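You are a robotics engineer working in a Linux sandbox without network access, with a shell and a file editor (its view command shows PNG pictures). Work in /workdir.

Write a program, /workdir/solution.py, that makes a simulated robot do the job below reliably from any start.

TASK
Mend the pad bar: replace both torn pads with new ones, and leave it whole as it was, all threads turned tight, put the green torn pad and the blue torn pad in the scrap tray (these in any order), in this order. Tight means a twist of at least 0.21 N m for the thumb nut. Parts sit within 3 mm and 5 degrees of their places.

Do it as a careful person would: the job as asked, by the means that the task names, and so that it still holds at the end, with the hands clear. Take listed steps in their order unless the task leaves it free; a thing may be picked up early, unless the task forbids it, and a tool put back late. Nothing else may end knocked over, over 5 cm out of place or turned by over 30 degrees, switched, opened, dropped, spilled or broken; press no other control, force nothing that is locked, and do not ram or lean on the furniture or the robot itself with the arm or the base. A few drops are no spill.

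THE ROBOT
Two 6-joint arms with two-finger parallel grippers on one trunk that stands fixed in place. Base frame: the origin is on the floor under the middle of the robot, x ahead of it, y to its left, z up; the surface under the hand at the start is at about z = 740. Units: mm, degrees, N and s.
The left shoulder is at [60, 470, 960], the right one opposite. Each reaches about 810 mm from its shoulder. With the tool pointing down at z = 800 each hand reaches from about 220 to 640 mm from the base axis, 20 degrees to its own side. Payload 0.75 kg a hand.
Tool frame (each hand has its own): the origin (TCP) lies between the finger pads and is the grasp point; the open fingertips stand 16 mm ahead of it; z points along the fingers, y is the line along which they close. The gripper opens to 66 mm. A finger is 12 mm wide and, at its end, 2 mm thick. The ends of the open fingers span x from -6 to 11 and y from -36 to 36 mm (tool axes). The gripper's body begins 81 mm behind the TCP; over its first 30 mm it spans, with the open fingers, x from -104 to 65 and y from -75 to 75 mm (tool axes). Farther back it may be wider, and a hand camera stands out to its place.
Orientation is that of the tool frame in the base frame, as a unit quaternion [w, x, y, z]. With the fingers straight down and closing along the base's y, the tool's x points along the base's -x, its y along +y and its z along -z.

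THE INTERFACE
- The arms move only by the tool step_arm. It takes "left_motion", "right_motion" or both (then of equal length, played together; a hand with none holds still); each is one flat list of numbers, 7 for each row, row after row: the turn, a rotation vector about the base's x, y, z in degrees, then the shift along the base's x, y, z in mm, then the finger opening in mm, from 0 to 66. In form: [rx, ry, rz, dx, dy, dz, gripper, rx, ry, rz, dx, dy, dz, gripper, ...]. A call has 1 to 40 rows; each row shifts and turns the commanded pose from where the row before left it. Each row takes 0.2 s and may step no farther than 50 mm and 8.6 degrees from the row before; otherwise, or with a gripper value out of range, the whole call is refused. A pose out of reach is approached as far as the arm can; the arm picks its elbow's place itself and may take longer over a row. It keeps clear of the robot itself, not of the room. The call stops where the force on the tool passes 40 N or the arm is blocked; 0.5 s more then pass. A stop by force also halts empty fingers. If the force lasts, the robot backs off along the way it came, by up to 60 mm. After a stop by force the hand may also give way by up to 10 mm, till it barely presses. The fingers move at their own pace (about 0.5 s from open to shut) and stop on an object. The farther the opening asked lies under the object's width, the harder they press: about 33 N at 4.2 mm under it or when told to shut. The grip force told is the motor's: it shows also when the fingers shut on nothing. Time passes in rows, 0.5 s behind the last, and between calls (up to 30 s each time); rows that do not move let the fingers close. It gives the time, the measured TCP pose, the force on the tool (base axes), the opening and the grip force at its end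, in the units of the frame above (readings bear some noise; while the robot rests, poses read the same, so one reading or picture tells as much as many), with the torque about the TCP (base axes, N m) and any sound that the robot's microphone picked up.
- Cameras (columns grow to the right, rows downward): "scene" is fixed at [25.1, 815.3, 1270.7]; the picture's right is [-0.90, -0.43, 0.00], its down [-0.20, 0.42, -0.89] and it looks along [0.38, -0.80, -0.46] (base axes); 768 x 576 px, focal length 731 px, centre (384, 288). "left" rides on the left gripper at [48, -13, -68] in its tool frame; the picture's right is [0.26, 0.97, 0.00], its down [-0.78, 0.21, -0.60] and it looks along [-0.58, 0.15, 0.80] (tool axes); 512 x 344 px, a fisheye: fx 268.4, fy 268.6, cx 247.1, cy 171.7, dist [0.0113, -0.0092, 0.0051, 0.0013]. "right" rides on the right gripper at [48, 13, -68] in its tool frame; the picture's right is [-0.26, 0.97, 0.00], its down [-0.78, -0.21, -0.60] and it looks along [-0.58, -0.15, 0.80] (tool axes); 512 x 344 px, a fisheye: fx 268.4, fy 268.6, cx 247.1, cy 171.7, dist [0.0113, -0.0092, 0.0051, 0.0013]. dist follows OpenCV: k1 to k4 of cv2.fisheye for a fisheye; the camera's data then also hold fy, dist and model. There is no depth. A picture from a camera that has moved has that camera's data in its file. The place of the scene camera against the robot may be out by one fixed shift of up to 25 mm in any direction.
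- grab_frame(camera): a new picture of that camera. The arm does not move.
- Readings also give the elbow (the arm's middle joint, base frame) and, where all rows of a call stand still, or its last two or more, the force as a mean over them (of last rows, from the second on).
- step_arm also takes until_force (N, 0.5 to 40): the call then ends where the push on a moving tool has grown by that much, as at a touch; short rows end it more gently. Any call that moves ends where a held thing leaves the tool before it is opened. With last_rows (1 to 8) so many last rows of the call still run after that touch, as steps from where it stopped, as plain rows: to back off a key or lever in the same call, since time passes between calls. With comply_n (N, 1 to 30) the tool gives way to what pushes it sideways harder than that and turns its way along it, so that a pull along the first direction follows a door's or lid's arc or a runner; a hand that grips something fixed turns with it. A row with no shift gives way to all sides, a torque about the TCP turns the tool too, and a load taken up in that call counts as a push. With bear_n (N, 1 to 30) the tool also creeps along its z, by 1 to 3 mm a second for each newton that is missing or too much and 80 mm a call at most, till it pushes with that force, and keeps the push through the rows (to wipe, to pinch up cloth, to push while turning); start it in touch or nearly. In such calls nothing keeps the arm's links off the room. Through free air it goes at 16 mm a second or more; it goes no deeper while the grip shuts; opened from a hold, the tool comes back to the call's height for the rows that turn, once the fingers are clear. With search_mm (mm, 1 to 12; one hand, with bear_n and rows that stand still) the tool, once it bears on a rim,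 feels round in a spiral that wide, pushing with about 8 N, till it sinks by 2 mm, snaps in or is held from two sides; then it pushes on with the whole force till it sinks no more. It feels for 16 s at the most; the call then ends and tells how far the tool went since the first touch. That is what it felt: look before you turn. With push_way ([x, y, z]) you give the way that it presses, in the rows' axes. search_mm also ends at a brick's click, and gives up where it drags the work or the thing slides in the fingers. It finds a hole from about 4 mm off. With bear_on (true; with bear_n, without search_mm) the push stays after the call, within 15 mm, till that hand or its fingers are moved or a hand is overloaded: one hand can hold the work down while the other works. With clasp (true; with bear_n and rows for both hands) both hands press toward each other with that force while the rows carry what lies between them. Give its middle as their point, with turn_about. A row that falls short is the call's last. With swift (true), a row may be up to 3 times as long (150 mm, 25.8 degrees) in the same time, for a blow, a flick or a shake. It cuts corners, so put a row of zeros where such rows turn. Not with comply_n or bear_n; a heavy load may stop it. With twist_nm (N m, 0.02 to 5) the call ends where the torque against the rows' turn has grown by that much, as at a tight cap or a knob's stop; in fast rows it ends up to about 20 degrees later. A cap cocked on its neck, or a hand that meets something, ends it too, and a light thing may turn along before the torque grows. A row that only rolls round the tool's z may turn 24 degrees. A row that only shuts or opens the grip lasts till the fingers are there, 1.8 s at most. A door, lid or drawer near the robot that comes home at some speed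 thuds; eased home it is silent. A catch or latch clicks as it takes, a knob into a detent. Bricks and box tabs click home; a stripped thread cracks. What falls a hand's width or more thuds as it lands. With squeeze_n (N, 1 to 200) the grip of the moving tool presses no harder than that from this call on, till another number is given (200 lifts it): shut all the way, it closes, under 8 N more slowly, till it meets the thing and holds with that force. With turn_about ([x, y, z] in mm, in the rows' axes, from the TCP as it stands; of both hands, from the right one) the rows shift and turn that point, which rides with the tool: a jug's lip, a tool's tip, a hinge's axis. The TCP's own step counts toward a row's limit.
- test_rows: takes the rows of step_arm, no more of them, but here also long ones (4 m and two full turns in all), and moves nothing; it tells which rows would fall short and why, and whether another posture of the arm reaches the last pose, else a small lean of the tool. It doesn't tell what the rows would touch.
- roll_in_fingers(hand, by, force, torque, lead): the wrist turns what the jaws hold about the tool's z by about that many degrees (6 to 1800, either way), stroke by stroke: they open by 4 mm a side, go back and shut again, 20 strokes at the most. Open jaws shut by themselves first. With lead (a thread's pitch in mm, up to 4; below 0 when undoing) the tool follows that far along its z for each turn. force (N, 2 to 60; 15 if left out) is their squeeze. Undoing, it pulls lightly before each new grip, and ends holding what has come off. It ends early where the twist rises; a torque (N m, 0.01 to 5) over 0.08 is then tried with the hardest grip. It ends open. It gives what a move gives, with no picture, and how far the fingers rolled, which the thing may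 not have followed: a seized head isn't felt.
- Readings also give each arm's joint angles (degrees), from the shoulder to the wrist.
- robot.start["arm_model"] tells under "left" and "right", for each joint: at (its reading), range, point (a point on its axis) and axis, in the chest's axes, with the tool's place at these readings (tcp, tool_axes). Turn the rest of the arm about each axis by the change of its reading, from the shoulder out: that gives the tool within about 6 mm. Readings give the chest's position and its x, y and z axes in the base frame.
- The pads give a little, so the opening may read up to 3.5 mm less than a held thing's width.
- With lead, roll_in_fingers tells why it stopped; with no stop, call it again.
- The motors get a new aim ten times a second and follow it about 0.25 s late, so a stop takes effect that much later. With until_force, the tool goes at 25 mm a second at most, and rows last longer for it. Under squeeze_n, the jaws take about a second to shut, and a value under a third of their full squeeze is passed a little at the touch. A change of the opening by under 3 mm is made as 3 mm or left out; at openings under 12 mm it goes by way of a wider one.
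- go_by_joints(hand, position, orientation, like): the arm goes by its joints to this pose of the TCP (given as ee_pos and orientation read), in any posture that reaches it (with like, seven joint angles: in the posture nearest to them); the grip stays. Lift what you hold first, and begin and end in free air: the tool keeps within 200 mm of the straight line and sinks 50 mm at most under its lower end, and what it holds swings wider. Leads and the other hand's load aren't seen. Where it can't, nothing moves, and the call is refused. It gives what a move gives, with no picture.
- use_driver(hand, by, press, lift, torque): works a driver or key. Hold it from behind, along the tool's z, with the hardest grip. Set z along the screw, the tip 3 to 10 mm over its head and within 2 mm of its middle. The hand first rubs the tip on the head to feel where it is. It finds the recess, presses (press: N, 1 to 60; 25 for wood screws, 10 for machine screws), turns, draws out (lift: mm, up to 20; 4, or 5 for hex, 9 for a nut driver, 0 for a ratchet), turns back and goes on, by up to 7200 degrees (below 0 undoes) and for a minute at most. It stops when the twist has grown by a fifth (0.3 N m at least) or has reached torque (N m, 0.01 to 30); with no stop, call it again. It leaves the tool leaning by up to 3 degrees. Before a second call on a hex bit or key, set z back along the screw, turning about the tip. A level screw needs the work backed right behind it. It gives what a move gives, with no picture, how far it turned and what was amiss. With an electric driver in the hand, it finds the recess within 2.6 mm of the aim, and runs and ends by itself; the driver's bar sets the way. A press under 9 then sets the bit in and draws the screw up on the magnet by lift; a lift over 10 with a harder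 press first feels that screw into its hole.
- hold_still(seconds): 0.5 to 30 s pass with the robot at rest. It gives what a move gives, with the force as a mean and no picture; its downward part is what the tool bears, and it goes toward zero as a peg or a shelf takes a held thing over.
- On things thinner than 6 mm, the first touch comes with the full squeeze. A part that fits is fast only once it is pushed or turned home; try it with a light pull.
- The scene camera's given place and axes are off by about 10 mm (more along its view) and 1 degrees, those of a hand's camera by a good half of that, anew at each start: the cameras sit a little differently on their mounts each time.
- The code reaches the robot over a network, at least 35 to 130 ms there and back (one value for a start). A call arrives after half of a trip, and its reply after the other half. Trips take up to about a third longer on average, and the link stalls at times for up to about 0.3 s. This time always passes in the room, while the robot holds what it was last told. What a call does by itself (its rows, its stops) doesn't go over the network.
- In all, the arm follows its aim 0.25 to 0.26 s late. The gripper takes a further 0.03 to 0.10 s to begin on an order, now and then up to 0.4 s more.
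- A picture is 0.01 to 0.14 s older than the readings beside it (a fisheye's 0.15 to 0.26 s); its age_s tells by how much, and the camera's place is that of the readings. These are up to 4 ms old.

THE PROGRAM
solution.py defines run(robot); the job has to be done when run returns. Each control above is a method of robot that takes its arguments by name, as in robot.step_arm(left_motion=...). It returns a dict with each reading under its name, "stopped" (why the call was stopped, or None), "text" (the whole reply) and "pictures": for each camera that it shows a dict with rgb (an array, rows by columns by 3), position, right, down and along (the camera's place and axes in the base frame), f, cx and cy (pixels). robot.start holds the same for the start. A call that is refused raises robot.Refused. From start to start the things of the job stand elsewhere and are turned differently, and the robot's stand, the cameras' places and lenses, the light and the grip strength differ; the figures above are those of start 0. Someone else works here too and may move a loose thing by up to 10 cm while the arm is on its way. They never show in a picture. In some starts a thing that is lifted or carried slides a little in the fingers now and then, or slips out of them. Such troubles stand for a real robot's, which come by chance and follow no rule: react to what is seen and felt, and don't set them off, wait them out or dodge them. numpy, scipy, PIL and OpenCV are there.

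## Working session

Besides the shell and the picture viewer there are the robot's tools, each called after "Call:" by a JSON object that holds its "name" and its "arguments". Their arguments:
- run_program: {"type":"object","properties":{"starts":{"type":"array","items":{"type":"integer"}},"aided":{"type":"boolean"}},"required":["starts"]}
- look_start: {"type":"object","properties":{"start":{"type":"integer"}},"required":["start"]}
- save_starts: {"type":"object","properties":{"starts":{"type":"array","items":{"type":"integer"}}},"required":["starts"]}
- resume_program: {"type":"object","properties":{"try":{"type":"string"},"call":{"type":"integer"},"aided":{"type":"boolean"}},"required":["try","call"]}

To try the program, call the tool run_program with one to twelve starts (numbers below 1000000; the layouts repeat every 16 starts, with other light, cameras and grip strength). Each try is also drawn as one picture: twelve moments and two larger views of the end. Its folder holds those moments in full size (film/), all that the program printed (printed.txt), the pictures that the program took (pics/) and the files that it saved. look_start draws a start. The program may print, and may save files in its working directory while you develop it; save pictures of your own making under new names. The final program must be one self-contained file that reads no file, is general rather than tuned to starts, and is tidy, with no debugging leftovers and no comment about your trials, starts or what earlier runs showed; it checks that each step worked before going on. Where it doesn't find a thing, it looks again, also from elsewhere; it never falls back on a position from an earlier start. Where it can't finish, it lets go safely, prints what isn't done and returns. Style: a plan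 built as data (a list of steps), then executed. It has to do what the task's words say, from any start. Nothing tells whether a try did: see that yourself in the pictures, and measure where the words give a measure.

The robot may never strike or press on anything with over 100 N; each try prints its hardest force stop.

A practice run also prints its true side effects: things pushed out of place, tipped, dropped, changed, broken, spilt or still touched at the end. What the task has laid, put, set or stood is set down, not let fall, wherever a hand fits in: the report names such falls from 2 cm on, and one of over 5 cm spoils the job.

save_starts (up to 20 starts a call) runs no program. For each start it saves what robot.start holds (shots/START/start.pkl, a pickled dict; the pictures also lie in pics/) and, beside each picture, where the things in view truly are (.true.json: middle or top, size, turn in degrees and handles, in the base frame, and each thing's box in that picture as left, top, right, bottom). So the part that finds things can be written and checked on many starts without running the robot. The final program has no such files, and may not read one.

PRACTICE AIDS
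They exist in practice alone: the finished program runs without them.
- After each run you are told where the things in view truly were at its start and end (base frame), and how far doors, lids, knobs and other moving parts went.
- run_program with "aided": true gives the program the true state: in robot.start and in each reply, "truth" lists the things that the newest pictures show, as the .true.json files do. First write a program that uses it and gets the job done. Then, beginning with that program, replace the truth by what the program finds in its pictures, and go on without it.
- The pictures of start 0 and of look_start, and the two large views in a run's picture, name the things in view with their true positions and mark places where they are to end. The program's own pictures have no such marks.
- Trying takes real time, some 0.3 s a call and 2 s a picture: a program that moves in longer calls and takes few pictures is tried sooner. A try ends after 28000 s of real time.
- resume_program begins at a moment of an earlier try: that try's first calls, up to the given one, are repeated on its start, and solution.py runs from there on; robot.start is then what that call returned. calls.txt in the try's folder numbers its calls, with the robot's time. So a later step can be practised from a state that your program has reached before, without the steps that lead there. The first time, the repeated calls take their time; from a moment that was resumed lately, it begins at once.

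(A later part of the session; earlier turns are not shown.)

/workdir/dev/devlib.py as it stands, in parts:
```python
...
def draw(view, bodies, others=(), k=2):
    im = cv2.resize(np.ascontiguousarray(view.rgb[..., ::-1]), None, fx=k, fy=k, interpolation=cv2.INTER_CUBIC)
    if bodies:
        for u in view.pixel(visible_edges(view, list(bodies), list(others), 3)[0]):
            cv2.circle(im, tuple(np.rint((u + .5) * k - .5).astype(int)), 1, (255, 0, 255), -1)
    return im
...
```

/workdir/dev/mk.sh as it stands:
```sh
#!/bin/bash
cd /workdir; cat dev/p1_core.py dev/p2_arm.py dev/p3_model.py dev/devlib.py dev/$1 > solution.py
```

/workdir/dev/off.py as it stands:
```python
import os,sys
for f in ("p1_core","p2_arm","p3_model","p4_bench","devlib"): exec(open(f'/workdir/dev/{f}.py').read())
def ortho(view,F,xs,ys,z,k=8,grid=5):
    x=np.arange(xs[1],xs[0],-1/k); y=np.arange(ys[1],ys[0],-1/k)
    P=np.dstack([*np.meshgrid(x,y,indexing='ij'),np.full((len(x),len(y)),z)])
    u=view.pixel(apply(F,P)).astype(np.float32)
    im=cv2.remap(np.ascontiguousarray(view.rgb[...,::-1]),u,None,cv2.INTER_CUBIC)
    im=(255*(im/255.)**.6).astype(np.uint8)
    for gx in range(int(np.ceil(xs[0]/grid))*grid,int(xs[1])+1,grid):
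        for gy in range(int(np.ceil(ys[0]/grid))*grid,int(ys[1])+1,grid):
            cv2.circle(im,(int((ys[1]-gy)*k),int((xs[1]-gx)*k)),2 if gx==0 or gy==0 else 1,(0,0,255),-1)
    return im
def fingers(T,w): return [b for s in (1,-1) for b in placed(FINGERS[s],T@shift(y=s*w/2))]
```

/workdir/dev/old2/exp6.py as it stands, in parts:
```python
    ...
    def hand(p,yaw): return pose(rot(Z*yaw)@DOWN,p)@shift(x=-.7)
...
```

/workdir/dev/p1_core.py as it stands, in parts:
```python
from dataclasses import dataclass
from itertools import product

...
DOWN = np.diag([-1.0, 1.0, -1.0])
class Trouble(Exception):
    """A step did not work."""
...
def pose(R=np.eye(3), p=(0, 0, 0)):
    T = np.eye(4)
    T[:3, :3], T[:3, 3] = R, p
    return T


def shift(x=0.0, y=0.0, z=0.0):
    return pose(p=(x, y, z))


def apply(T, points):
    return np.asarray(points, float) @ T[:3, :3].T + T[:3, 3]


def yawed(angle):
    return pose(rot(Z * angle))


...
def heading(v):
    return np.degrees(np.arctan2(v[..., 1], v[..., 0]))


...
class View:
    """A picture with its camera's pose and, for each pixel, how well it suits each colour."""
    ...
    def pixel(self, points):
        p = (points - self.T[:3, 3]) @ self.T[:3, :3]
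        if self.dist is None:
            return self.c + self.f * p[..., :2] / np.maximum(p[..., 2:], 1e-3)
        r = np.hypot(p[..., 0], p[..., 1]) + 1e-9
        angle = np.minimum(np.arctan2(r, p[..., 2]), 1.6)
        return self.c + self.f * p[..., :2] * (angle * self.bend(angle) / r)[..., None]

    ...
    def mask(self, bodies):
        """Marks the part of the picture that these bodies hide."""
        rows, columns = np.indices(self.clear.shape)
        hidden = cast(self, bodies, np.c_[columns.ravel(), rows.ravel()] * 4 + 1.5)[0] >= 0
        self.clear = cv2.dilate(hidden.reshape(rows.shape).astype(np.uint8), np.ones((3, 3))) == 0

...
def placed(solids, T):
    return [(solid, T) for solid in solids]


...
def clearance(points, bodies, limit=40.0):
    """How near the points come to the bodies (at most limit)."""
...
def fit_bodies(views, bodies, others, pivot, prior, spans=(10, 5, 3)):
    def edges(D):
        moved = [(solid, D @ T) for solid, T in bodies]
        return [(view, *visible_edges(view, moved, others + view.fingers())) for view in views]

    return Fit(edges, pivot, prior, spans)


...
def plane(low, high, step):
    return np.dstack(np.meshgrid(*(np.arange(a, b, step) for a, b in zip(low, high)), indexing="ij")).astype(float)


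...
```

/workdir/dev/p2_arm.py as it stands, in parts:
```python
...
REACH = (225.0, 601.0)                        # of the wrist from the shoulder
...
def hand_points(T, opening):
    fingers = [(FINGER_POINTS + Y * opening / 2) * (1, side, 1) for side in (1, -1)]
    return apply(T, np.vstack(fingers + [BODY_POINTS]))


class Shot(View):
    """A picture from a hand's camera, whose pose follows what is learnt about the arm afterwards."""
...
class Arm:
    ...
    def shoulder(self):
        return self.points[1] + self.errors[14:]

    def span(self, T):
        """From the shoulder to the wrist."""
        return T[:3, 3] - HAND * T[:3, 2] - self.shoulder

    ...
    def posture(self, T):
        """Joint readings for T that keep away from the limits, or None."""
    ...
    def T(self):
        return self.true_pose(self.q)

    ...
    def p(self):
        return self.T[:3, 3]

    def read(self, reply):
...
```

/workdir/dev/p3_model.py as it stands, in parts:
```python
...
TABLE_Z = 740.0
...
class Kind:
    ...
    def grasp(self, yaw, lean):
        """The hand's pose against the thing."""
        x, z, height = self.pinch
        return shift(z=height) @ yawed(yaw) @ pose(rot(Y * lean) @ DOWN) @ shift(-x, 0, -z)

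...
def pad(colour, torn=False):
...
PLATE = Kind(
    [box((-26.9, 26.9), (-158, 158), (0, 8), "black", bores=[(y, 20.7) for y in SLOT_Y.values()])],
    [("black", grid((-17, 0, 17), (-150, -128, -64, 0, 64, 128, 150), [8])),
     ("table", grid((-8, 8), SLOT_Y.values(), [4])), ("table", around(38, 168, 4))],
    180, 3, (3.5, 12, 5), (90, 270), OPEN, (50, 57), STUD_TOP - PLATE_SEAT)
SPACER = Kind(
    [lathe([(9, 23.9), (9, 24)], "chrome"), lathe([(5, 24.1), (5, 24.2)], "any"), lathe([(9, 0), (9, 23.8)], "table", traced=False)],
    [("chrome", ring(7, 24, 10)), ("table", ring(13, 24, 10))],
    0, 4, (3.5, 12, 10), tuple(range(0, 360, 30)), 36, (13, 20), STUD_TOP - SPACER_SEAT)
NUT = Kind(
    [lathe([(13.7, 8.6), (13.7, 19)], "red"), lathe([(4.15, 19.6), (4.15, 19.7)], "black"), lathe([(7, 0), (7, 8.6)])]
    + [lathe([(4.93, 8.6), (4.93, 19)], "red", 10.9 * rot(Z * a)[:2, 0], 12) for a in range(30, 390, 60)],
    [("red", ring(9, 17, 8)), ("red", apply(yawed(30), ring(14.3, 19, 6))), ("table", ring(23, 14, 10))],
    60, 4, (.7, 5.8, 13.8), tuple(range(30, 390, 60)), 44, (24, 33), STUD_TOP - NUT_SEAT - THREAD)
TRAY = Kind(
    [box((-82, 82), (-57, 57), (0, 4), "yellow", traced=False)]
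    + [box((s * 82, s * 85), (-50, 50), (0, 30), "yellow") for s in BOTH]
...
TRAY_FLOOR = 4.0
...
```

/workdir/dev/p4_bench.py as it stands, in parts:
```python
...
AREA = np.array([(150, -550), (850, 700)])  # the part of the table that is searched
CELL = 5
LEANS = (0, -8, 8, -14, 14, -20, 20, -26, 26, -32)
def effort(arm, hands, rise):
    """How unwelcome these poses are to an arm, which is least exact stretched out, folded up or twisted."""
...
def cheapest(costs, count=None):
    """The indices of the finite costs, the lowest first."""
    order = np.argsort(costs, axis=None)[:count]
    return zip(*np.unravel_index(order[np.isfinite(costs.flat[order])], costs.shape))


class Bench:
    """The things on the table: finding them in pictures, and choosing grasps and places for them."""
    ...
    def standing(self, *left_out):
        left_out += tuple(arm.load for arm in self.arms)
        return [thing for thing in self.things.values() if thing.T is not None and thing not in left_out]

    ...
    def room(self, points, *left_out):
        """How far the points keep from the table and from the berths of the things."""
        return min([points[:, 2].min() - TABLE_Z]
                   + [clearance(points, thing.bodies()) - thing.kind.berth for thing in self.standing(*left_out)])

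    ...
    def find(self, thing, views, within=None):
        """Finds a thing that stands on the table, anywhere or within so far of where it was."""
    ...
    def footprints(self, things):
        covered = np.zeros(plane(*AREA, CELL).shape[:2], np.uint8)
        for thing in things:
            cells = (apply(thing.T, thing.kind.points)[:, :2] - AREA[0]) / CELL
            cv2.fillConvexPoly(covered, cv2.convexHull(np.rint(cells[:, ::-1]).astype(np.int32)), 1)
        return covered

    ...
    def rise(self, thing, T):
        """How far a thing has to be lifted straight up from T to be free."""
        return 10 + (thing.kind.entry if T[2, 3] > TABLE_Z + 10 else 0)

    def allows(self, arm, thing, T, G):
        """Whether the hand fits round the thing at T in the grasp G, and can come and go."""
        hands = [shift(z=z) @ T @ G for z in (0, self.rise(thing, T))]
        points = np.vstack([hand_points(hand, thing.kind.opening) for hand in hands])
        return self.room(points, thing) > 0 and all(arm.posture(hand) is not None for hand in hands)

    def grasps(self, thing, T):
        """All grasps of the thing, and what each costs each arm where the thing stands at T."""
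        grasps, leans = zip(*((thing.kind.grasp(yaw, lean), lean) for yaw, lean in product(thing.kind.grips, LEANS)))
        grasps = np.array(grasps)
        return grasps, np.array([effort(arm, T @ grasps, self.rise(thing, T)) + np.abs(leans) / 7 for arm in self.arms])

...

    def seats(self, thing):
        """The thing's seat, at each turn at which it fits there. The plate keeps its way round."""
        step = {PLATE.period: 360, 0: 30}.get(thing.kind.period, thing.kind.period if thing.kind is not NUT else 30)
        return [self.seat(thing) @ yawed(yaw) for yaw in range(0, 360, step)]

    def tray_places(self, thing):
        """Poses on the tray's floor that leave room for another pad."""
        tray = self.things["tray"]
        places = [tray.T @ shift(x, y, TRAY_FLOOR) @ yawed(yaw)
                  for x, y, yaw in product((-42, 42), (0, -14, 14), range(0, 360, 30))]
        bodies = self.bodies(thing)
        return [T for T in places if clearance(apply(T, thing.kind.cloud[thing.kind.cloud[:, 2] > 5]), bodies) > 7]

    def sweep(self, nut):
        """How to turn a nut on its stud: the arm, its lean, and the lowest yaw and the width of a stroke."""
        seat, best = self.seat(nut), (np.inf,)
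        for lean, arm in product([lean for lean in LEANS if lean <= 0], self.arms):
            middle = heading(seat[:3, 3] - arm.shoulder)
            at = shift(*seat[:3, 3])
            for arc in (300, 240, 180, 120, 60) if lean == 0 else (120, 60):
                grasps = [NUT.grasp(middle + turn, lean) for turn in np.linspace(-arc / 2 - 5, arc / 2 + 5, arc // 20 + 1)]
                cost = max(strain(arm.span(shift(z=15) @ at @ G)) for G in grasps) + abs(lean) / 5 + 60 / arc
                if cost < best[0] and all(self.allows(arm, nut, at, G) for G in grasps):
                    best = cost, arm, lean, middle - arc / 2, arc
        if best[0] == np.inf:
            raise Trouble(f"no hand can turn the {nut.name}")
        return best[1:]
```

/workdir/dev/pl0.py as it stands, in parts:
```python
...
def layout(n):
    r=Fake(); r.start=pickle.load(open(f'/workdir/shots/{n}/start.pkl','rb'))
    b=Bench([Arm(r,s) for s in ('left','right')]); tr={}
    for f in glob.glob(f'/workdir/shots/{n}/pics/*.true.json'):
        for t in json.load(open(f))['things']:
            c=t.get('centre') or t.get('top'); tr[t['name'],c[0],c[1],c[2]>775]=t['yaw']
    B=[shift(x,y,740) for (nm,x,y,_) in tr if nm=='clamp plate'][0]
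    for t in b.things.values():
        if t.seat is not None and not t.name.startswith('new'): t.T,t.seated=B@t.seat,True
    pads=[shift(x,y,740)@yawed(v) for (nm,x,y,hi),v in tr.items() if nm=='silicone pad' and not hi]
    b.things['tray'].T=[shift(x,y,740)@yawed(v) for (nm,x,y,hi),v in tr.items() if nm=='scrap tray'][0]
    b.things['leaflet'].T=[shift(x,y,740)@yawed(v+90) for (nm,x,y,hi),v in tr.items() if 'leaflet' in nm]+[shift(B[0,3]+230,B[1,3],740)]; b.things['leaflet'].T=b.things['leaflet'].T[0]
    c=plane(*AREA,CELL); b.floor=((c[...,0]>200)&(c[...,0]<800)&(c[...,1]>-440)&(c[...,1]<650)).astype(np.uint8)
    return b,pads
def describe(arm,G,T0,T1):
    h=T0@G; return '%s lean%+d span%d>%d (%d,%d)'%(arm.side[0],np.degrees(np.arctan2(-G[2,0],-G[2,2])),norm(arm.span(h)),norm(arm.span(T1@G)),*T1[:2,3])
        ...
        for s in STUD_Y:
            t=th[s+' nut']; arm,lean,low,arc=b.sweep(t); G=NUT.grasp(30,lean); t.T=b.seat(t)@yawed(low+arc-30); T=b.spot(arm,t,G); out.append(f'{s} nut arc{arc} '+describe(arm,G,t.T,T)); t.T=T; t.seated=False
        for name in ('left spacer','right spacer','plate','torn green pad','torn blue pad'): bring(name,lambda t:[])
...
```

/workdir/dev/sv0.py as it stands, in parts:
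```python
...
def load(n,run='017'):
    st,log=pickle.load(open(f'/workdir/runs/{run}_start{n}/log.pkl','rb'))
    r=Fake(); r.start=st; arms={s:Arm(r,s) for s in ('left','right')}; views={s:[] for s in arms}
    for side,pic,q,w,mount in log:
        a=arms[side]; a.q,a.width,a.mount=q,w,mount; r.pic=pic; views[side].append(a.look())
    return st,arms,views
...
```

```bash
cd /workdir/dev; python3 - <<'E'
s=open('p4_bench.py').read()
a=s.index('    def grasps('); b=s.index('    def seats(')
s=s[:a]+'''    def ways(self, thing, poses, start=None):
        """(cost, arm, grasp, pose) for each grasp that suits the thing at one of the poses and at start, cheapest first."""
        grasps, leans = zip(*((thing.kind.grasp(yaw, lean), lean) for yaw, lean in product(thing.kind.grips, LEANS)))
        grasps = np.array(grasps)[:, None]
        costs = np.abs(leans)[:, None] / 7
        for ends in [poses] if start is None else [poses, [start]]:
            costs = costs + [effort(arm, np.array(ends) @ grasps, self.rise(thing, ends[0])) for arm in self.arms]
        wanted = {}
        for a, g, i in cheapest(costs):
            arm, G = self.arms[a], grasps[g, 0]
            if (a, g) not in wanted:
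                wanted[a, g] = start is None or self.allows(arm, thing, start, G)
            if wanted[a, g] and self.allows(arm, thing, poses[i], G):
                wanted[a, g] = False
                yield costs[a, g, i], arm, G, poses[i]

    def spot(self, arm, thing, G, onward=()):
        """The cost and pose of a free place for the thing in the grasp G, where one of the onward ways can take it up."""
        space = cv2.distanceTransform(self.floor & ~self.footprints(self.standing(thing)), cv2.DIST_L2, 5) * CELL
        cells, turns = plane(*AREA, 3 * CELL).reshape(-1, 2), np.arange(-180, 180, 15)
        spots = np.array([[yawed(heading(thing.T[:3, 0]) + turn)] * len(cells) for turn in turns])
        spots[..., :2, 3], spots[..., 2, 3] = cells, TABLE_Z
        sole = thing.kind.cloud[thing.kind.cloud[:, 2] == 0]
        under = np.array([cells[:, None] + sole @ T[:2, :3].T for T in spots[:, 0]])
        under = np.rint((under - AREA[0]) / CELL).astype(int).clip(0, np.subtract(space.shape, 1))
        margin = space[under[..., 0], under[..., 1]].min(2)
        costs = np.where(margin < 15, np.inf, (np.maximum(50 - margin, 0) / 15) ** 2) + effort(arm, spots @ G, 10)
        costs += norm(cells - thing.T[:2, 3], axis=1) / 200 + abs(turns[:, None]) / 200
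        if onward:
            costs = costs + [cost + effort(taker, spots @ grasp, 10) for cost, taker, grasp, _ in onward]
        else:
            # Where both hands reach is kept free for passing things over.
            other = self.arms[1 - self.arms.index(arm)]
            costs = costs[None] + 2 * (norm(cells - other.shoulder[:2], axis=1) < REACH[1] + 90)
        for way, turn, cell in cheapest(costs, 60):
            hands = [(arm, G)] + [onward[way][1:3]] if onward else [(arm, G)]
            if all(self.allows(hand, thing, spots[turn, cell], grasp) for hand, grasp in hands):
                return costs[way, turn, cell], spots[turn, cell]
        return np.inf, None

    def route(self, thing, goals):
        """The arm, grasp and end of the thing's next move toward one of the goals; with none, to any free place."""
        for _, *way in self.ways(thing, goals, thing.T) if goals else ():
            return way
        onward = list(islice(self.ways(thing, goals), 12)) if goals else []
        best = (np.inf,)
        if onward or not goals:
            for cost, arm, G, _ in islice(self.ways(thing, [thing.T]), 10):
                more, spot = self.spot(arm, thing, G, onward) if cost < best[0] - 1 else (np.inf, None)
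                if cost + more < best[0]:
                    best = cost + more, arm, G, spot
        if best[0] == np.inf:
            raise Trouble(f"no hand can move the {thing.name}")
        return best[1:]

'''+s[b:]
s=s.replace("cost = max(strain(arm.span(shift(z=15) @ at @ G)) for G in grasps) + abs(lean) / 5 + 60 / arc","cost = effort(arm, at @ grasps, 15).max() - (arc / 260) ** 2 + abs(lean) / 5 + 60 / arc")
open('p4_bench.py','w').write(s)
s=open('p1_core.py').read()
s=s.replace("from itertools import product","from itertools import islice, product")
open('p1_core.py','w').write(s)
s=open('pl0.py').read()
s=s.replace("B[0,3]+230","B[0,3]+290").replace("T=b.spot(arm,t,G)","T=b.spot(arm,t,G)[1]")
open('pl0.py','w').write(s)
E
(timeout 250 python3 -u pl0.py 8,9,10,11,12,13,14,15 2 > /tmp/o2.txt 2>&1 &) ; timeout 250 python3 -u pl0.py 0,1,2,3,4,5,6,7 2; sleep 20; cat /tmp/o2.txt
```

```text
0 19s new blue pad: r lean+0 span417>515 (285,-10) + l lean+0 span532>526 (435,104) | torn green pad: l lean+0 span420>519 (285,5) + r lean+0 span529>545 (510,-167) | torn blue pad: l lean+0 span268>520 (285,5) + r lean+0 span528>591 (510,-83)
0 27s new green pad: r lean+0 span417>468 (270,-55) + l lean+0 span568>415 (435,296) | torn green pad: l lean+0 span420>519 (285,5) + r lean+0 span529>545 (510,-167) | torn blue pad: l lean+0 span268>520 (285,5) + r lean+0 span528>591 (510,-83)
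1 13s right spacer: l lean+14 span547>355 (330,170) | new green pad: l lean+20 span566>437 (485,296) | right spacer: l lean+14 span355>547 (485,58) | right nut: l lean+8 span368>568 (485,58) | torn green pad: l lean+0 span310>513 (270,5) + r lean+0 span522>494 (458,-182) | torn blue pad: l lean+0 span306>518 (285,5) + r lean+0 span529>410 (385,-225)
1 12s right spacer: l lean+14 span547>355 (330,170) | new blue pad: l lean+20 span566>518 (485,104) | right spacer: l lean+14 span355>547 (485,58) | right nut: l lean+8 span368>568 (485,58) | torn green pad: l lean+0 span310>513 (270,5) + r lean+0 span522>494 (458,-182) | torn blue pad: l lean+0 span306>518 (285,5) + r lean+0 span529>410 (385,-225)
2 9s right spacer: r lean+8 span545>494 (495,-190) | plate: l lean+8 span580>321 (270,200) | torn blue pad: r lean+8 span582>370 (330,-190) | new blue pad: r lean+8 span439>582 (485,-46) | plate: l lean+8 span321>580 (485,50) | right spacer: r lean+8 span491>545 (485,-92) | torn green pad: l lean+0 span385>520 (285,5) + r lean+0 span528>427 (456,-317)
2 9s right spacer: r lean+8 span545>494 (495,-190) | plate: l lean+8 span580>321 (270,200) | torn blue pad: r lean+8 span582>370 (330,-190) | new green pad: l lean+14 span573>507 (485,146) | new blue pad: r lean+20 span537>553 (485,-46) | plate: l lean+8 span321>580 (485,50) | right spacer: r lean+8 span491>545 (485,-92) | torn green pad: l lean+0 span385>520 (285,5) + r lean+0 span528>427 (456,-317)
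3 12s right spacer: l lean+14 span547>352 (375,230) | new green pad: l lean-20 span585>492 (485,296) | new blue pad: r lean+0 span451>488 (285,-40) + l lean+8 span531>544 (485,104) | right spacer: l lean+14 span348>547 (485,58) | right nut: l lean+8 span407>568 (485,58) | torn green pad: l lean+0 span306>518 (285,5) + r lean+0 span529>587 (560,-167) | FAIL no hand can move the torn blue pad
3 12s right spacer: l lean+14 span547>352 (375,230) | new green pad: r lean+0 span451>488 (285,-40) + l lean+0 span560>460 (485,296) | new blue pad: l lean-20 span585>514 (485,104) | right spacer: l lean+14 span348>547 (485,58) | right nut: l lean+8 span407>568 (485,58) | torn green pad: l lean+0 span306>518 (285,5) + r lean+0 span529>587 (560,-167) | FAIL no hand can move the torn blue pad
4 11s new green pad: l lean+8 span576>479 (435,146) | new blue pad: r lean+20 span542>516 (435,-46) | torn green pad: l lean+0 span311>513 (270,5) + r lean+0 span522>388 (407,-301)
4 12s new green pad: r lean+20 span542>509 (300,50) + l lean+0 span487>498 (435,146) | torn green pad: l lean+0 span311>513 (270,5) + r lean+0 span522>388 (407,-301)
5 10s right spacer: r lean+8 span545>343 (300,-190) | torn blue pad: r lean+8 span584>369 (375,-250) | new blue pad: r lean-8 span310>579 (435,4) | right spacer: r lean+8 span343>545 (435,-42) | torn green pad: l lean+0 span279>511 (270,5) + r lean+0 span522>496 (510,-267)
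5 13s right spacer: r lean+8 span545>343 (300,-190) | torn blue pad: r lean+8 span584>369 (375,-250) | new green pad: r lean+0 span281>515 (285,-10) + l lean+0 span533>466 (435,196) | new blue pad: l lean+8 span375>578 (435,4) | right spacer: r lean+8 span343>545 (435,-42) | torn green pad: l lean+0 span279>511 (270,5) + r lean+0 span522>496 (510,-267)
6 17s new green pad: l lean+8 span572>339 (335,246) | torn green pad: l lean+0 span491>582 (270,-70) + r lean+0 span455>382 (364,-243) | torn blue pad: l lean+0 span406>582 (270,-70) + r lean+0 span455>302 (287,-276)
6 15s new blue pad: r lean+8 span382>569 (335,54) | torn green pad: l lean+0 span491>582 (270,-70) + r lean+0 span455>382 (364,-243) | torn blue pad: l lean+0 span406>582 (270,-70) + r lean+0 span455>302 (287,-276)
7 18s right spacer: r lean+8 span553>374 (330,-175) | new green pad: r lean+0 span340>421 (255,-100) + l lean+14 span559>369 (385,246) | right spacer: r lean+8 span374>553 (385,8) | torn green pad: l lean+0 span265>459 (270,65) + r lean+0 span577>476 (460,-217)
7 13s right spacer: r lean+8 span553>374 (330,-175) | new blue pad: r lean+14 span325>576 (385,54) | right spacer: r lean+8 span374>553 (385,8) | torn green pad: l lean+0 span265>459 (270,65) + r lean+0 span577>476 (460,-217)
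8 12s right nut arc60 l lean+14 span589>355 (420,290) | right spacer: l lean+14 span584>325 (300,185) | torn blue pad: l lean+8 span584>311 (390,455) | new blue pad: r lean+0 span534>515 (285,-10) + l lean+8 span508>584 (535,104) | right spacer: l lean+20 span322>564 (535,58) | right nut: l lean+20 span356>562 (535,58) | FAIL no hand can move the torn green pad
8 10s right nut arc60 l lean+14 span589>355 (420,290) | right spacer: l lean+14 span584>325 (300,185) | torn blue pad: l lean+8 span584>311 (390,455) | new green pad: r lean+0 span534>515 (285,-10) + l lean+0 span532>507 (535,296) | new blue pad: l lean+8 span419>584 (535,104) | right spacer: l lean+20 span322>564 (535,58) | right nut: l lean+20 span356>562 (535,58) | FAIL no hand can move the torn green pad
9 11s new green pad: l lean-25 span574>397 (385,146) | new blue pad: r lean+14 span570>497 (385,-46) | torn green pad: l lean+0 span344>472 (270,50) + r lean+0 span564>468 (460,-233)
9 14s new green pad: r lean+20 span561>577 (480,20) + l lean+14 span567>426 (385,146) | torn green pad: l lean+0 span344>472 (270,50) + r lean+0 span564>468 (460,-233)
10 14s right nut arc60 l lean+25 span588>423 (420,125) | right spacer: l lean+32 span558>353 (420,200) | torn blue pad: l lean+20 span588>515 (630,365) | new green pad: r lean+0 span543>468 (270,-55) + l lean+0 span568>527 (535,246) | new blue pad: r lean+0 span476>462 (285,-70) + l lean+20 span519>588 (535,54) | right spacer: l lean+32 span353>558 (535,8) | right nut: l lean+32 span409>559 (535,8) | FAIL no hand can move the torn green pad
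10 12s right nut arc60 l lean+25 span588>423 (420,125) | right spacer: l lean+32 span558>353 (420,200) | torn blue pad: l lean+20 span588>515 (630,365) | new green pad: r lean+0 span476>468 (270,-55) + l lean+0 span568>527 (535,246) | new blue pad: r lean+0 span543>462 (285,-70) + l lean+20 span519>588 (535,54) | right spacer: l lean+32 span353>558 (535,8) | right nut: l lean+32 span409>559 (535,8) | FAIL no hand can move the torn green pad
11 11s left nut arc120 l lean+8 span388>313 (375,350) | torn green pad: l lean+0 span273>513 (270,5) + r lean+0 span522>495 (460,-183)
11 16s left nut arc120 l lean+8 span388>313 (375,350) | new green pad: r lean+0 span259>549 (270,35) + l lean+0 span486>427 (385,196) | torn green pad: l lean+0 span273>513 (270,5) + r lean+0 span522>495 (460,-183)
12 13s new blue pad: l lean+20 span575>440 (385,104) | torn green pad: l lean+0 span278>513 (270,5) + r lean+0 span522>505 (460,-167) | torn blue pad: l lean+8 span446>505 (285,-10) + r lean+0 span515>559 (460,-83)
12 14s new green pad: l lean+20 span575>341 (385,296) | torn green pad: l lean+0 span278>513 (270,5) + r lean+0 span522>505 (460,-167) | torn blue pad: l lean+8 span446>505 (285,-10) + r lean+0 span515>559 (460,-83)
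13 13s right nut arc60 r lean+8 span582>471 (420,-130) | right spacer: r lean+14 span558>499 (495,-145) | torn blue pad: l lean+20 span581>399 (375,155) | new green pad: r lean+14 span575>495 (270,5) + l lean+0 span513>507 (485,196) | new blue pad: l lean+20 span471>581 (485,4) | right spacer: r lean+14 span495>558 (485,-42) | right nut: r lean+14 span452>558 (485,-42) | torn green pad: l lean+0 span387>520 (285,5) + r lean+0 span528>433 (475,-358) | torn blue pad: l lean+0 span447>513 (270,5) + r lean+0 span522>396 (414,-299)
13 10s right nut arc60 r lean+8 span582>471 (420,-130) | right spacer: r lean+14 span558>499 (495,-145) | torn blue pad: l lean+20 span581>399 (375,155) | new blue pad: r lean+20 span556>587 (485,4) | right spacer: r lean+14 span495>558 (485,-42) | right nut: r lean+14 span452>558 (485,-42) | torn green pad: l lean+0 span387>520 (285,5) + r lean+0 span528>433 (475,-358) | torn blue pad: l lean+0 span447>513 (270,5) + r lean+0 span522>396 (414,-299)
14 11s right spacer: r lean+8 span545>343 (300,-190) | torn blue pad: r lean+8 span584>340 (405,-355) | new blue pad: r lean+8 span346>584 (435,4) | right spacer: r lean+8 span343>545 (435,-42) | torn green pad: l lean+0 span311>513 (270,5) + r lean+0 span522>496 (510,-267)
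14 16s right spacer: r lean+8 span545>343 (300,-190) | torn blue pad: r lean+8 span584>340 (405,-355) | new green pad: r lean+0 span375>464 (315,-85) + l lean+14 span563>438 (435,196) | new blue pad: l lean+8 span487>578 (435,4) | right spacer: r lean+8 span343>545 (435,-42) | torn green pad: l lean+0 span311>513 (270,5) + r lean+0 span522>496 (510,-267)
15 10s new green pad: l lean+14 span556>396 (385,196) | torn green pad: l lean+0 span273>513 (270,5) + r lean+0 span522>495 (460,-183)
15 13s torn green pad: l lean+0 span273>513 (270,5) + r lean+0 span522>495 (460,-183)
```

```bash
cd /workdir/dev; sed -i 's/\[box((-82, 82), (-57, 57), (0, 4), "yellow", traced=False)\]/[box((-82, 82), (-57, 57), (0, 1), "yellow", traced=False)]/' p3_model.py; sed -i 's/180, 3)$/180, 4)/' p3_model.py; timeout 250 python3 -u pl0.py 3,8,10 1 | sed 's/.*torn green/torn green/'
```

```text
torn green pad: l lean+0 span306>506 (285,20) + r lean+8 span513>562 (560,-167) | torn blue pad: l lean+0 span455>494 (315,50) + r lean+20 span510>568 (560,-83)
torn green pad
torn green pad: l lean+0 span392>506 (285,20) + r lean+8 span514>584 (610,-217) | torn blue pad: l lean+8 span555>496 (345,35) + r lean+20 span510>585 (610,-133)
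```

```bash
cd /workdir/dev; timeout 250 python3 -u pl0.py 8 1 v | tr '|' '\n'; python3 - <<'E'
exec(open('/workdir/dev/pl0.py').read().split('ims=[]')[0])
b,pads=layout(8); print([(t.name,t.T[:2,3],heading(t.T[:3,0])) for t in b.standing() if t.name in('tray','leaflet')],[p[:2,3] for p in pads])
E
```

```text
8 13s left nut arc300 l lean+0 span495>436 (495,440) 
 right nut arc60 l lean+14 span589>355 (420,290) 
 left spacer: l lean+0 span496>388 (435,380) 
 right spacer: l lean+14 span584>325 (300,185) 
 plate: l lean+0 span548>486 (540,530) 
 torn green pad: l lean+0 span507>335 (330,275) 
 torn blue pad: l lean+8 span584>311 (390,455) 
 new green pad: l lean+0 span449>507 (535,296) 
 new blue pad: r lean+0 span534>515 (285,-10) + l lean+8 span508>584 (535,104) 
 plate: l lean+0 span486>548 (535,200) 
 left spacer: l lean+0 span389>496 (535,342) 
 right spacer: l lean+20 span322>564 (535,58) 
 left nut: l lean+0 span436>496 (535,342) 
 right nut: l lean+20 span356>562 (535,58) 
 FAIL no hand can move the torn green pad
[('tray', array([ 610., -125.]), np.float64(-90.0)), ('leaflet', array([825., 200.]), np.float64(0.0))] [array([401., 183.]), array([ 476., -139.])]
```

```bash
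cd /workdir/dev; python3 - <<'E'
exec(open('/workdir/dev/pl0.py').read().split('ims=[]')[0])
b,pads=layout(8); t=b.things['torn green pad']; t.T=shift(330,275,740); t.seated=False
g=b.tray_places(t); print(len(g))
for c,arm,G,T in islice(b.ways(t,g),12): print(c,describe(arm,G,T,T))
for lean in (8,14,20,-14,-20):
  for T in g[:12]:
    G=t.kind.grasp(0,lean); a=b.arms[1]; h=T@G
    print(lean,T[:2,3],heading(T[:3,0]).round(),effort(a,h,10),b.room(hand_points(h,66),t),a.posture(h) is not None)
E
```

```text
72
8 [610. -83.] -90.0 inf 1.9126487707134174 False
8 [610. -83.] -60.0 inf 1.9126487707134174 False
8 [610. -83.] -30.0 inf -3.8441319361143655 False
8 [610. -83.] 0.0 inf -4.9090909090909065 False
8 [610. -83.] 30.0 inf -4.469975141932238 False
8 [610. -83.] 60.0 inf -1.0216494237799907 False
8 [610. -83.] 90.0 inf 1.9126487707134174 False
8 [610. -83.] 120.0 inf -1.0216494237799907 False
8 [610. -83.] 150.0 inf -4.469975141932252 False
8 [610. -83.] 180.0 inf -4.9090909090909065 False
8 [610. -83.] -150.0 inf -3.8441319361143655 False
8 [610. -83.] -120.0 inf 1.9126487707134174 False
14 [610. -83.] -90.0 inf 1.530168564697533 False
14 [610. -83.] -60.0 inf 1.530168564697533 False
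14 [610. -83.] -30.0 inf -3.1087929472558358 False
14 [610. -83.] 0.0 inf -7.077575900300118 False
14 [610. -83.] 30.0 inf -5.089184968054269 False
14 [610. -83.] 60.0 inf -2.985396162737402 False
14 [610. -83.] 90.0 inf -5.579795343025763 False
14 [610. -83.] 120.0 inf -2.985396162737402 False
14 [610. -83.] 150.0 inf -5.630571607827136 False
14 [610. -83.] 180.0 inf -4.9090909090909065 False
14 [610. -83.] -150.0 inf -3.1087929472558358 False
14 [610. -83.] -120.0 inf 1.530168564697533 False
20 [610. -83.] -90.0 inf 1.2021388718908383 False
20 [610. -83.] -60.0 inf -0.6359665564133365 False
20 [610. -83.] -30.0 inf -2.3443433497593134 False
20 [610. -83.] 0.0 inf -17.0 False
20 [610. -83.] 30.0 inf -5.1629489850292885 False
20 [610. -83.] 60.0 inf -4.838488753303835 False
20 [610. -83.] 90.0 inf -4.817772642576781 False
20 [610. -83.] 120.0 inf -5.474246781346119 False
20 [610. -83.] 150.0 inf -5.1629489850292885 False
20 [610. -83.] 180.0 inf -4.9090909090909065 False
20 [610. -83.] -150.0 inf -2.3443433497593134 False
20 [610. -83.] -120.0 inf -0.6359665564133365 False
-14 [610. -83.] -90.0 inf 1.3366310482177823 False
-14 [610. -83.] -60.0 inf -1.4936474239729023 False
-14 [610. -83.] -30.0 inf -4.834194008348362 False
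-14 [610. -83.] 0.0 inf -4.9090909090909065 False
-14 [610. -83.] 30.0 inf -4.017342581859737 False
-14 [610. -83.] 60.0 inf 1.3366310482177823 False
-14 [610. -83.] 90.0 inf 1.3366310482177823 False
-14 [610. -83.] 120.0 inf 1.3366310482177823 False
-14 [610. -83.] 150.0 inf -4.017342581859722 False
-14 [610. -83.] 180.0 inf -4.9090909090909065 False
-14 [610. -83.] -150.0 inf -4.834194008348362 False
-14 [610. -83.] -120.0 inf -1.4936474239729307 False
-20 [610. -83.] -90.0 inf 0.9285227572303256 False
-20 [610. -83.] -60.0 inf -3.2630705478611333 False
-20 [610. -83.] -30.0 inf -5.088205848899861 False
-20 [610. -83.] 0.0 inf -4.9090909090909065 False
-20 [610. -83.] 30.0 inf -3.224237349222477 False
-20 [610. -83.] 60.0 inf 0.9186704587034455 False
-20 [610. -83.] 90.0 inf 0.9285227572303256 False
-20 [610. -83.] 120.0 inf 0.9186704587034455 False
-20 [610. -83.] 150.0 inf -3.224237349222477 False
-20 [610. -83.] 180.0 inf -4.9090909090909065 False
-20 [610. -83.] -150.0 inf -5.088205848899861 False
-20 [610. -83.] -120.0 inf -3.2630705478611475 False
```

```bash
cd /workdir/dev; python3 - <<'E'
s=open('p4_bench.py').read()
s=s.replace('''    def allows(self, arm, thing, T, G):''','''    def opening(self, thing, T):
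        """How far the fingers open round a thing at T: in the tray, no farther than needed."""
        return thing.kind.width[1] + 5 if abs(T[2, 3] - TABLE_Z - TRAY_FLOOR) < 1 else thing.kind.opening

    def allows(self, arm, thing, T, G):''')
s=s.replace("hand_points(hand, thing.kind.opening) for hand in hands","hand_points(hand, self.opening(thing, T)) for hand in hands")
a=s.index('    def tray_places('); b=s.index('    def sweep(')
s=s[:a]+'''    def tray_places(self, thing):
        """Free poses on the tray's floor; in an empty tray, only those that leave most room for another pad."""
        tray = self.things["tray"]
        inside = [other for other in self.standing(thing, tray) if self.in_tray(other)]
        bodies = [body for other in inside + [tray] for body in other.bodies()]
        places = [tray.T @ shift(x, y, TRAY_FLOOR) @ yawed(yaw) for x, y, yaw in
                  product(range(-44, 45, 11) if inside else (-44, 44), range(-22, 23, 11), range(0, 90, 15))]
        sides = thing.kind.cloud[thing.kind.cloud[:, 2] > 5]
        return [T @ yawed(yaw) for T in places if clearance(apply(T, sides), bodies) > 7 for yaw in range(0, 360, 90)]

    def in_tray(self, thing):
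        return (abs((inv(self.things["tray"].T) @ thing.T)[:2, 3]) < (62, 37)).all()

'''+s[b:]
open('p4_bench.py','w').write(s)
E
(timeout 280 python3 -u pl0.py 0,3,5,12 1 > /tmp/o2.txt 2>&1 &) ; timeout 280 python3 -u pl0.py 8,10,6,13 1 | sed 's/s .*torn green/ torn green/'; cat /tmp/o2.txt | sed 's/s .*torn green/ torn green/'
```

```text
8 24 torn green pad: l lean+0 span335>479 (285,50) + r lean+20 span504>581 (610,-169) | torn blue pad: l lean+0 span332>474 (300,65) + r lean+25 span504>579 (588,-92)
10 26 torn green pad: l lean+0 span392>506 (285,20) + r lean+8 span514>584 (599,-219) | torn blue pad: l lean+8 span555>502 (330,20) + r lean+14 span511>579 (599,-153)
6 13 torn green pad: l lean+0 span491>582 (270,-70) + r lean+0 span455>387 (362,-232) | torn blue pad: l lean+0 span406>582 (270,-70) + r lean+0 span455>331 (315,-264)
13 9 torn green pad: l lean+0 span387>520 (285,5) + r lean+0 span528>424 (469,-367) | torn blue pad: l lean+0 span447>513 (270,5) + r lean+0 span522>410 (428,-298)
0 18 torn green pad: l lean+0 span420>519 (285,5) + r lean+0 span529>534 (499,-169) | torn blue pad: l lean+0 span268>506 (285,20) + r lean+8 span518>553 (499,-92)
3 21 torn green pad: l lean+0 span306>518 (285,5) + r lean+0 span529>576 (549,-169) | torn blue pad: l lean+0 span455>494 (315,50) + r lean+20 span510>552 (560,-103)
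5 8 torn green pad: l lean+0 span279>511 (270,5) + r lean+0 span522>485 (499,-269)
12 9 torn green pad: l lean+0 span278>513 (270,5) + r lean+0 span522>494 (449,-169) | torn blue pad: l lean+8 span446>505 (285,-10) + r lean+0 span515>538 (449,-103)
```

```bash
cd /workdir/dev; cat > lg0.py <<'E'
exec(open('/workdir/dev/off.py').read())
log=pickle.load(open('/workdir/runs/012_start12/log.pkl','rb'))
class LS(View):
    def __init__(s,i):
        tag,pic,camT,s.hand,s.width,s.truth=log[i]; View.__init__(s,pic,camT); s.mask(s.fingers())
    fingers=Shot.fingers
    def update(s): return s
def crop(im,u,r=110,k=2):
    im=cv2.copyMakeBorder(im,r*k,r*k,r*k,r*k,0); x,y=np.clip((u*k).astype(int),0,(1023,687)); return im[y:y+2*r*k,x:x+2*r*k]
E
cat > lg1.py <<'E'
exec(open('/workdir/dev/lg0.py').read())
ims=[]
for i,kind,hold in ((0,NUT,shift(.7,0,23.5)),(9,NUT,shift(.7,0,23.5)),(5,SPACER,shift(.7,0,22)),(14,SPACER,shift(.7,0,22)),(20,PLATE,shift(.7,0,15)),(29,pad('green',True),shift(.7,0,21))):
    v=LS(i); H=hold@pose(DOWN)@yawed({NUT.period:-30,180:90}.get(kind.period,0)); T=v.hand@H
    Rr=np.kron(np.eye(2),v.hand[:3,:3]); sp=Rr@np.diag(np.array([3,.7,3,1.5,4,3])**2)@Rr.T
    f=fit_bodies([v],placed(kind.solids,T),[],apply(v.hand,(3,0,10)),sp,(20,12,6,3,3))
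    print(i,f.found,'%.2f'%f.share,Rr.T@f.x,'sd',np.sqrt(np.diag(Rr.T@inv(f.info+inv(sp))@Rr)))
    im=draw(v,placed(kind.solids,f.D@T),v.fingers()); ims.append(crop(im,v.pixel(apply(T,(0,0,kind.height/2))),130))
cv2.imwrite('/tmp/m.png',(255*(np.vstack([np.hstack(ims[:3]),np.hstack(ims[3:])])/255)**.7).astype(np.uint8))
E
python3 lg1.py
```

```text
0 7 0.09 [-2.51  0.41 -1.83  0.01 -0.08 -0.65] sd [0.95 0.47 2.49 1.48 3.99 1.47]
9 4 0.05 [-4.75  0.18 -2.49  0.1  -0.2  -1.18] sd [1.22 0.57 2.67 1.49 3.99 2.7 ]
5 32 0.48 [-0.3   0.37 -0.06  0.43  0.84 -0.49] sd [1.   0.28 0.99 1.11 2.07 2.7 ]
14 34 0.52 [-1.21  0.19 -2.35  0.51  0.84 -0.2 ] sd [1.11 0.28 1.14 1.2  1.89 2.82]
20 361 0.78 [ 0.29  0.09 -1.52 -0.23  0.25 -0.07] sd [0.11 0.05 0.08 0.31 0.05 0.03]
29 95 0.66 [-1.46  0.15  0.67  1.48  6.34  0.52] sd [0.07 0.08 0.25 0.55 0.45 0.23]
```

View /tmp/m.png

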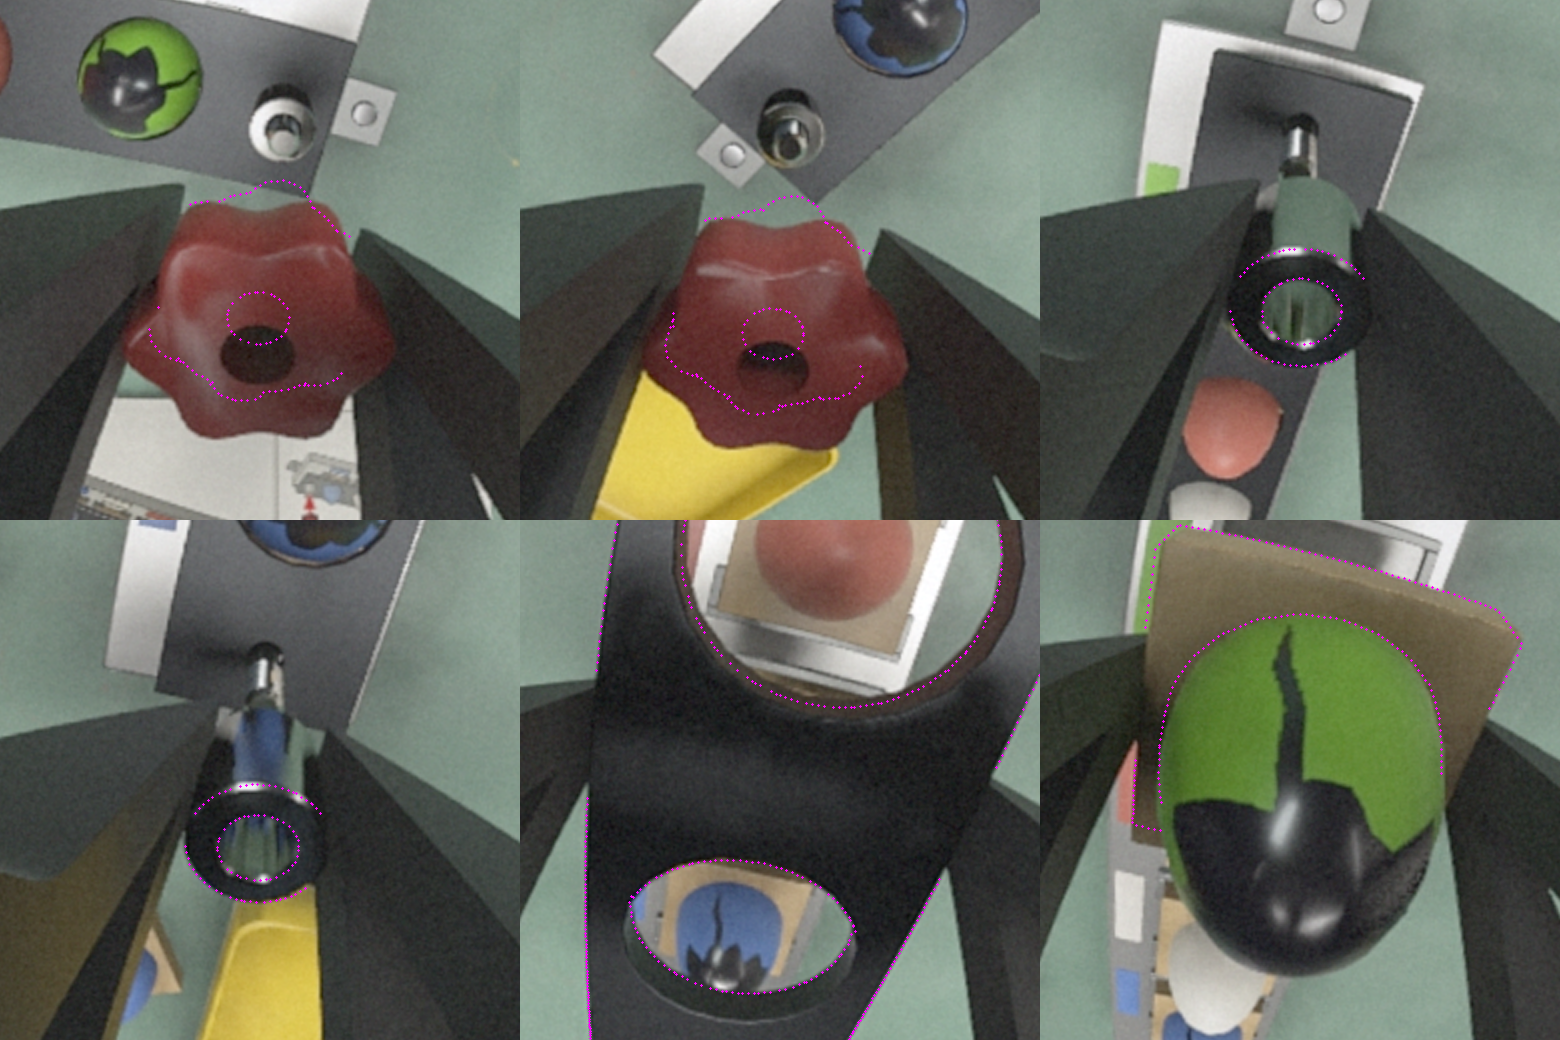

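```bash
cd /workdir/dev; cat > lg2.py <<'E'
exec(open('/workdir/dev/lg0.py').read())
ims=[]
for i,kind,hold in ((0,NUT,shift(.7,0,17)),(9,NUT,shift(.7,0,17))):
  v=LS(i); fs=[]
  for yaw in (0,20,40):
    T=v.hand@hold@pose(DOWN)@yawed(yaw)
    Rr=np.kron(np.eye(2),v.hand[:3,:3]); sp=Rr@np.diag(np.array([3,.7,3,1.5,3,10])**2)@Rr.T
    f=fit_bodies([v],placed(kind.solids,T),[],apply(v.hand,(.7,0,6)),sp,(20,12,6,3,3)); fs.append((f.share,yaw,f,T))
    print(i,yaw,f.found,'%.2f'%f.share,Rr.T@f.x,'sd',np.sqrt(np.diag(Rr.T@inv(f.info+inv(sp))@Rr)))
  _,_,f,T=max(fs)
  im=draw(v,placed(kind.solids,f.D@T),v.fingers()); ims.append(crop(im,v.pixel(apply(T,(0,0,kind.height/2))),100))
b=Bench([]); b.note=lambda w,t,score,fit: print('   ',w,t.name,'%.2f'%score,fit.found,'%.2f'%fit.share,fit.x)
for i,name,p in ((1,'left nut',(400,450)),(10,'right nut',(340,450)),(6,'left spacer',(400,520)),(15,'right spacer',(340,520)),(21,'plate',(265,330)),(30,'torn green pad',(460,470))):
    v=LS(i); t=b.things[name]; t.T=shift(*p,740); print(b.find(t,[v],25),t.T[:2,3],heading(t.T[:3,0]))
    im=draw(v,t.bodies(),v.fingers()); ims.append(crop(im,v.pixel(apply(t.T,(0,0,t.kind.height/2))),100))
    for other in ('left nut','left spacer','new blue pad','torn blue pad'):
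        if b.things[other].kind is not t.kind:
            o=b.things[other]; was=o.T; o.T=shift(*p,740); print('  false?',b.find(o,[v],40)); o.T=was
cv2.imwrite('/tmp/m.png',(255*(np.vstack([np.hstack(ims[:4]),np.hstack(ims[4:])])/255)**.7).astype(np.uint8))
E
python3 lg2.py | grep -v 'false? False'
```

```text
0 0 65 0.72 [ -0.01   0.06  -6.59   0.12  -0.86 -14.91] sd [0.15 0.09 0.19 0.72 0.55 0.58]
0 20 68 0.76 [ 0.02  0.07 -6.63 -0.01 -0.82  5.02] sd [0.15 0.09 0.19 0.7  0.56 0.58]
0 40 43 0.52 [-0.69  0.27 -5.6   0.11 -0.78 22.6 ] sd [0.28 0.13 0.35 0.86 0.78 1.02]
9 0 52 0.59 [ -2.41  -0.03  -6.44   0.18  -0.98 -12.95] sd [0.18 0.11 0.24 0.8  0.65 0.57]
9 20 54 0.61 [-2.4  -0.04 -6.47  0.03 -0.97  7.01] sd [0.17 0.1  0.22 0.78 0.64 0.58]
9 40 14 0.16 [-4.07  0.43 -3.08  0.31  2.73 -1.9 ] sd [0.45 0.27 0.57 1.25 1.03 1.79]
    find left nut 0.74 63 0.76 [ 0.89  0.17 -0.51  0.02 -0.04  4.67]
True [401.39 450.67] 15.532163870266242
    find left spacer 0.32 0 0.00 [ 0.23  2.22  0.46 -0.03  0.    8.82]
    find new blue pad 0.22 0 0.00 [0. 0. 0. 0. 0. 0.]
    find torn blue pad 0.22 0 0.00 [0. 0. 0. 0. 0. 0.]
    find right nut 0.74 63 0.79 [ 1.2  -0.75 -0.44  0.02 -0.01  2.33]
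True [343.2  448.25] 13.187916328604866
    find left spacer 0.32 0 0.00 [-2.06 -1.2   0.25  0.01 -0.03 -7.49]
    find new blue pad 0.22 0 0.00 [0. 0. 0. 0. 0. 0.]
    find torn blue pad 0.22 0 0.00 [0. 0. 0. 0. 0. 0.]
    find left spacer 0.58 39 0.78 [-0.15  0.23 -0.23 -0.01 -0.01 -2.25]
True [400.35 520.73] 0.0
    find left nut 0.28 0 0.00 [0. 0. 0. 0. 0. 0.]
    find new blue pad 0.25 0 0.00 [0. 0. 0. 0. 0. 0.]
    find torn blue pad 0.25 0 0.00 [0. 0. 0. 0. 0. 0.]
    find right spacer 0.59 37 0.74 [ 0.1  -1.43 -0.62  0.01 -0.01 11.61]
True [340.6  520.57] 0.0
    find left nut 0.28 0 0.00 [0. 0. 0. 0. 0. 0.]
    find new blue pad 0.24 0 0.00 [0. 0. 0. 0. 0. 0.]
    find torn blue pad 0.24 0 0.00 [0. 0. 0. 0. 0. 0.]
    find plate 0.54 249 0.80 [1.3  0.99 1.16 0.15 0.07 0.03]
True [265.3  329.99] 0.03194025762293507
    find left nut 0.22 0 0.00 [0. 0. 0. 0. 0. 0.]
    find left spacer 0.54 10 0.26 [-0.89 -0.54  0.16  0.   -0.02 -3.54]
    find new blue pad 0.20 0 0.00 [0. 0. 0. 0. 0. 0.]
    find torn blue pad 0.22 0 0.00 [0. 0. 0. 0. 0. 0.]
    find torn green pad 0.63 100 0.80 [-0.9  -2.09 -2.94  0.32 -0.08 -0.12]
True [462.38 468.37] -0.12418585494289403
    find left nut 0.25 8 0.20 [-1.83  0.23 -0.22  0.02 -0.02 -6.51]
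    find left spacer 0.41 0 0.00 [0. 0. 0. 0. 0. 0.]
    find new blue pad 0.24 0 0.00 [0. 0. 0. 0. 0. 0.]
    find torn blue pad 0.29 40 0.50 [-0.73 -0.3  -0.07  0.01  0.   -0.08]
```

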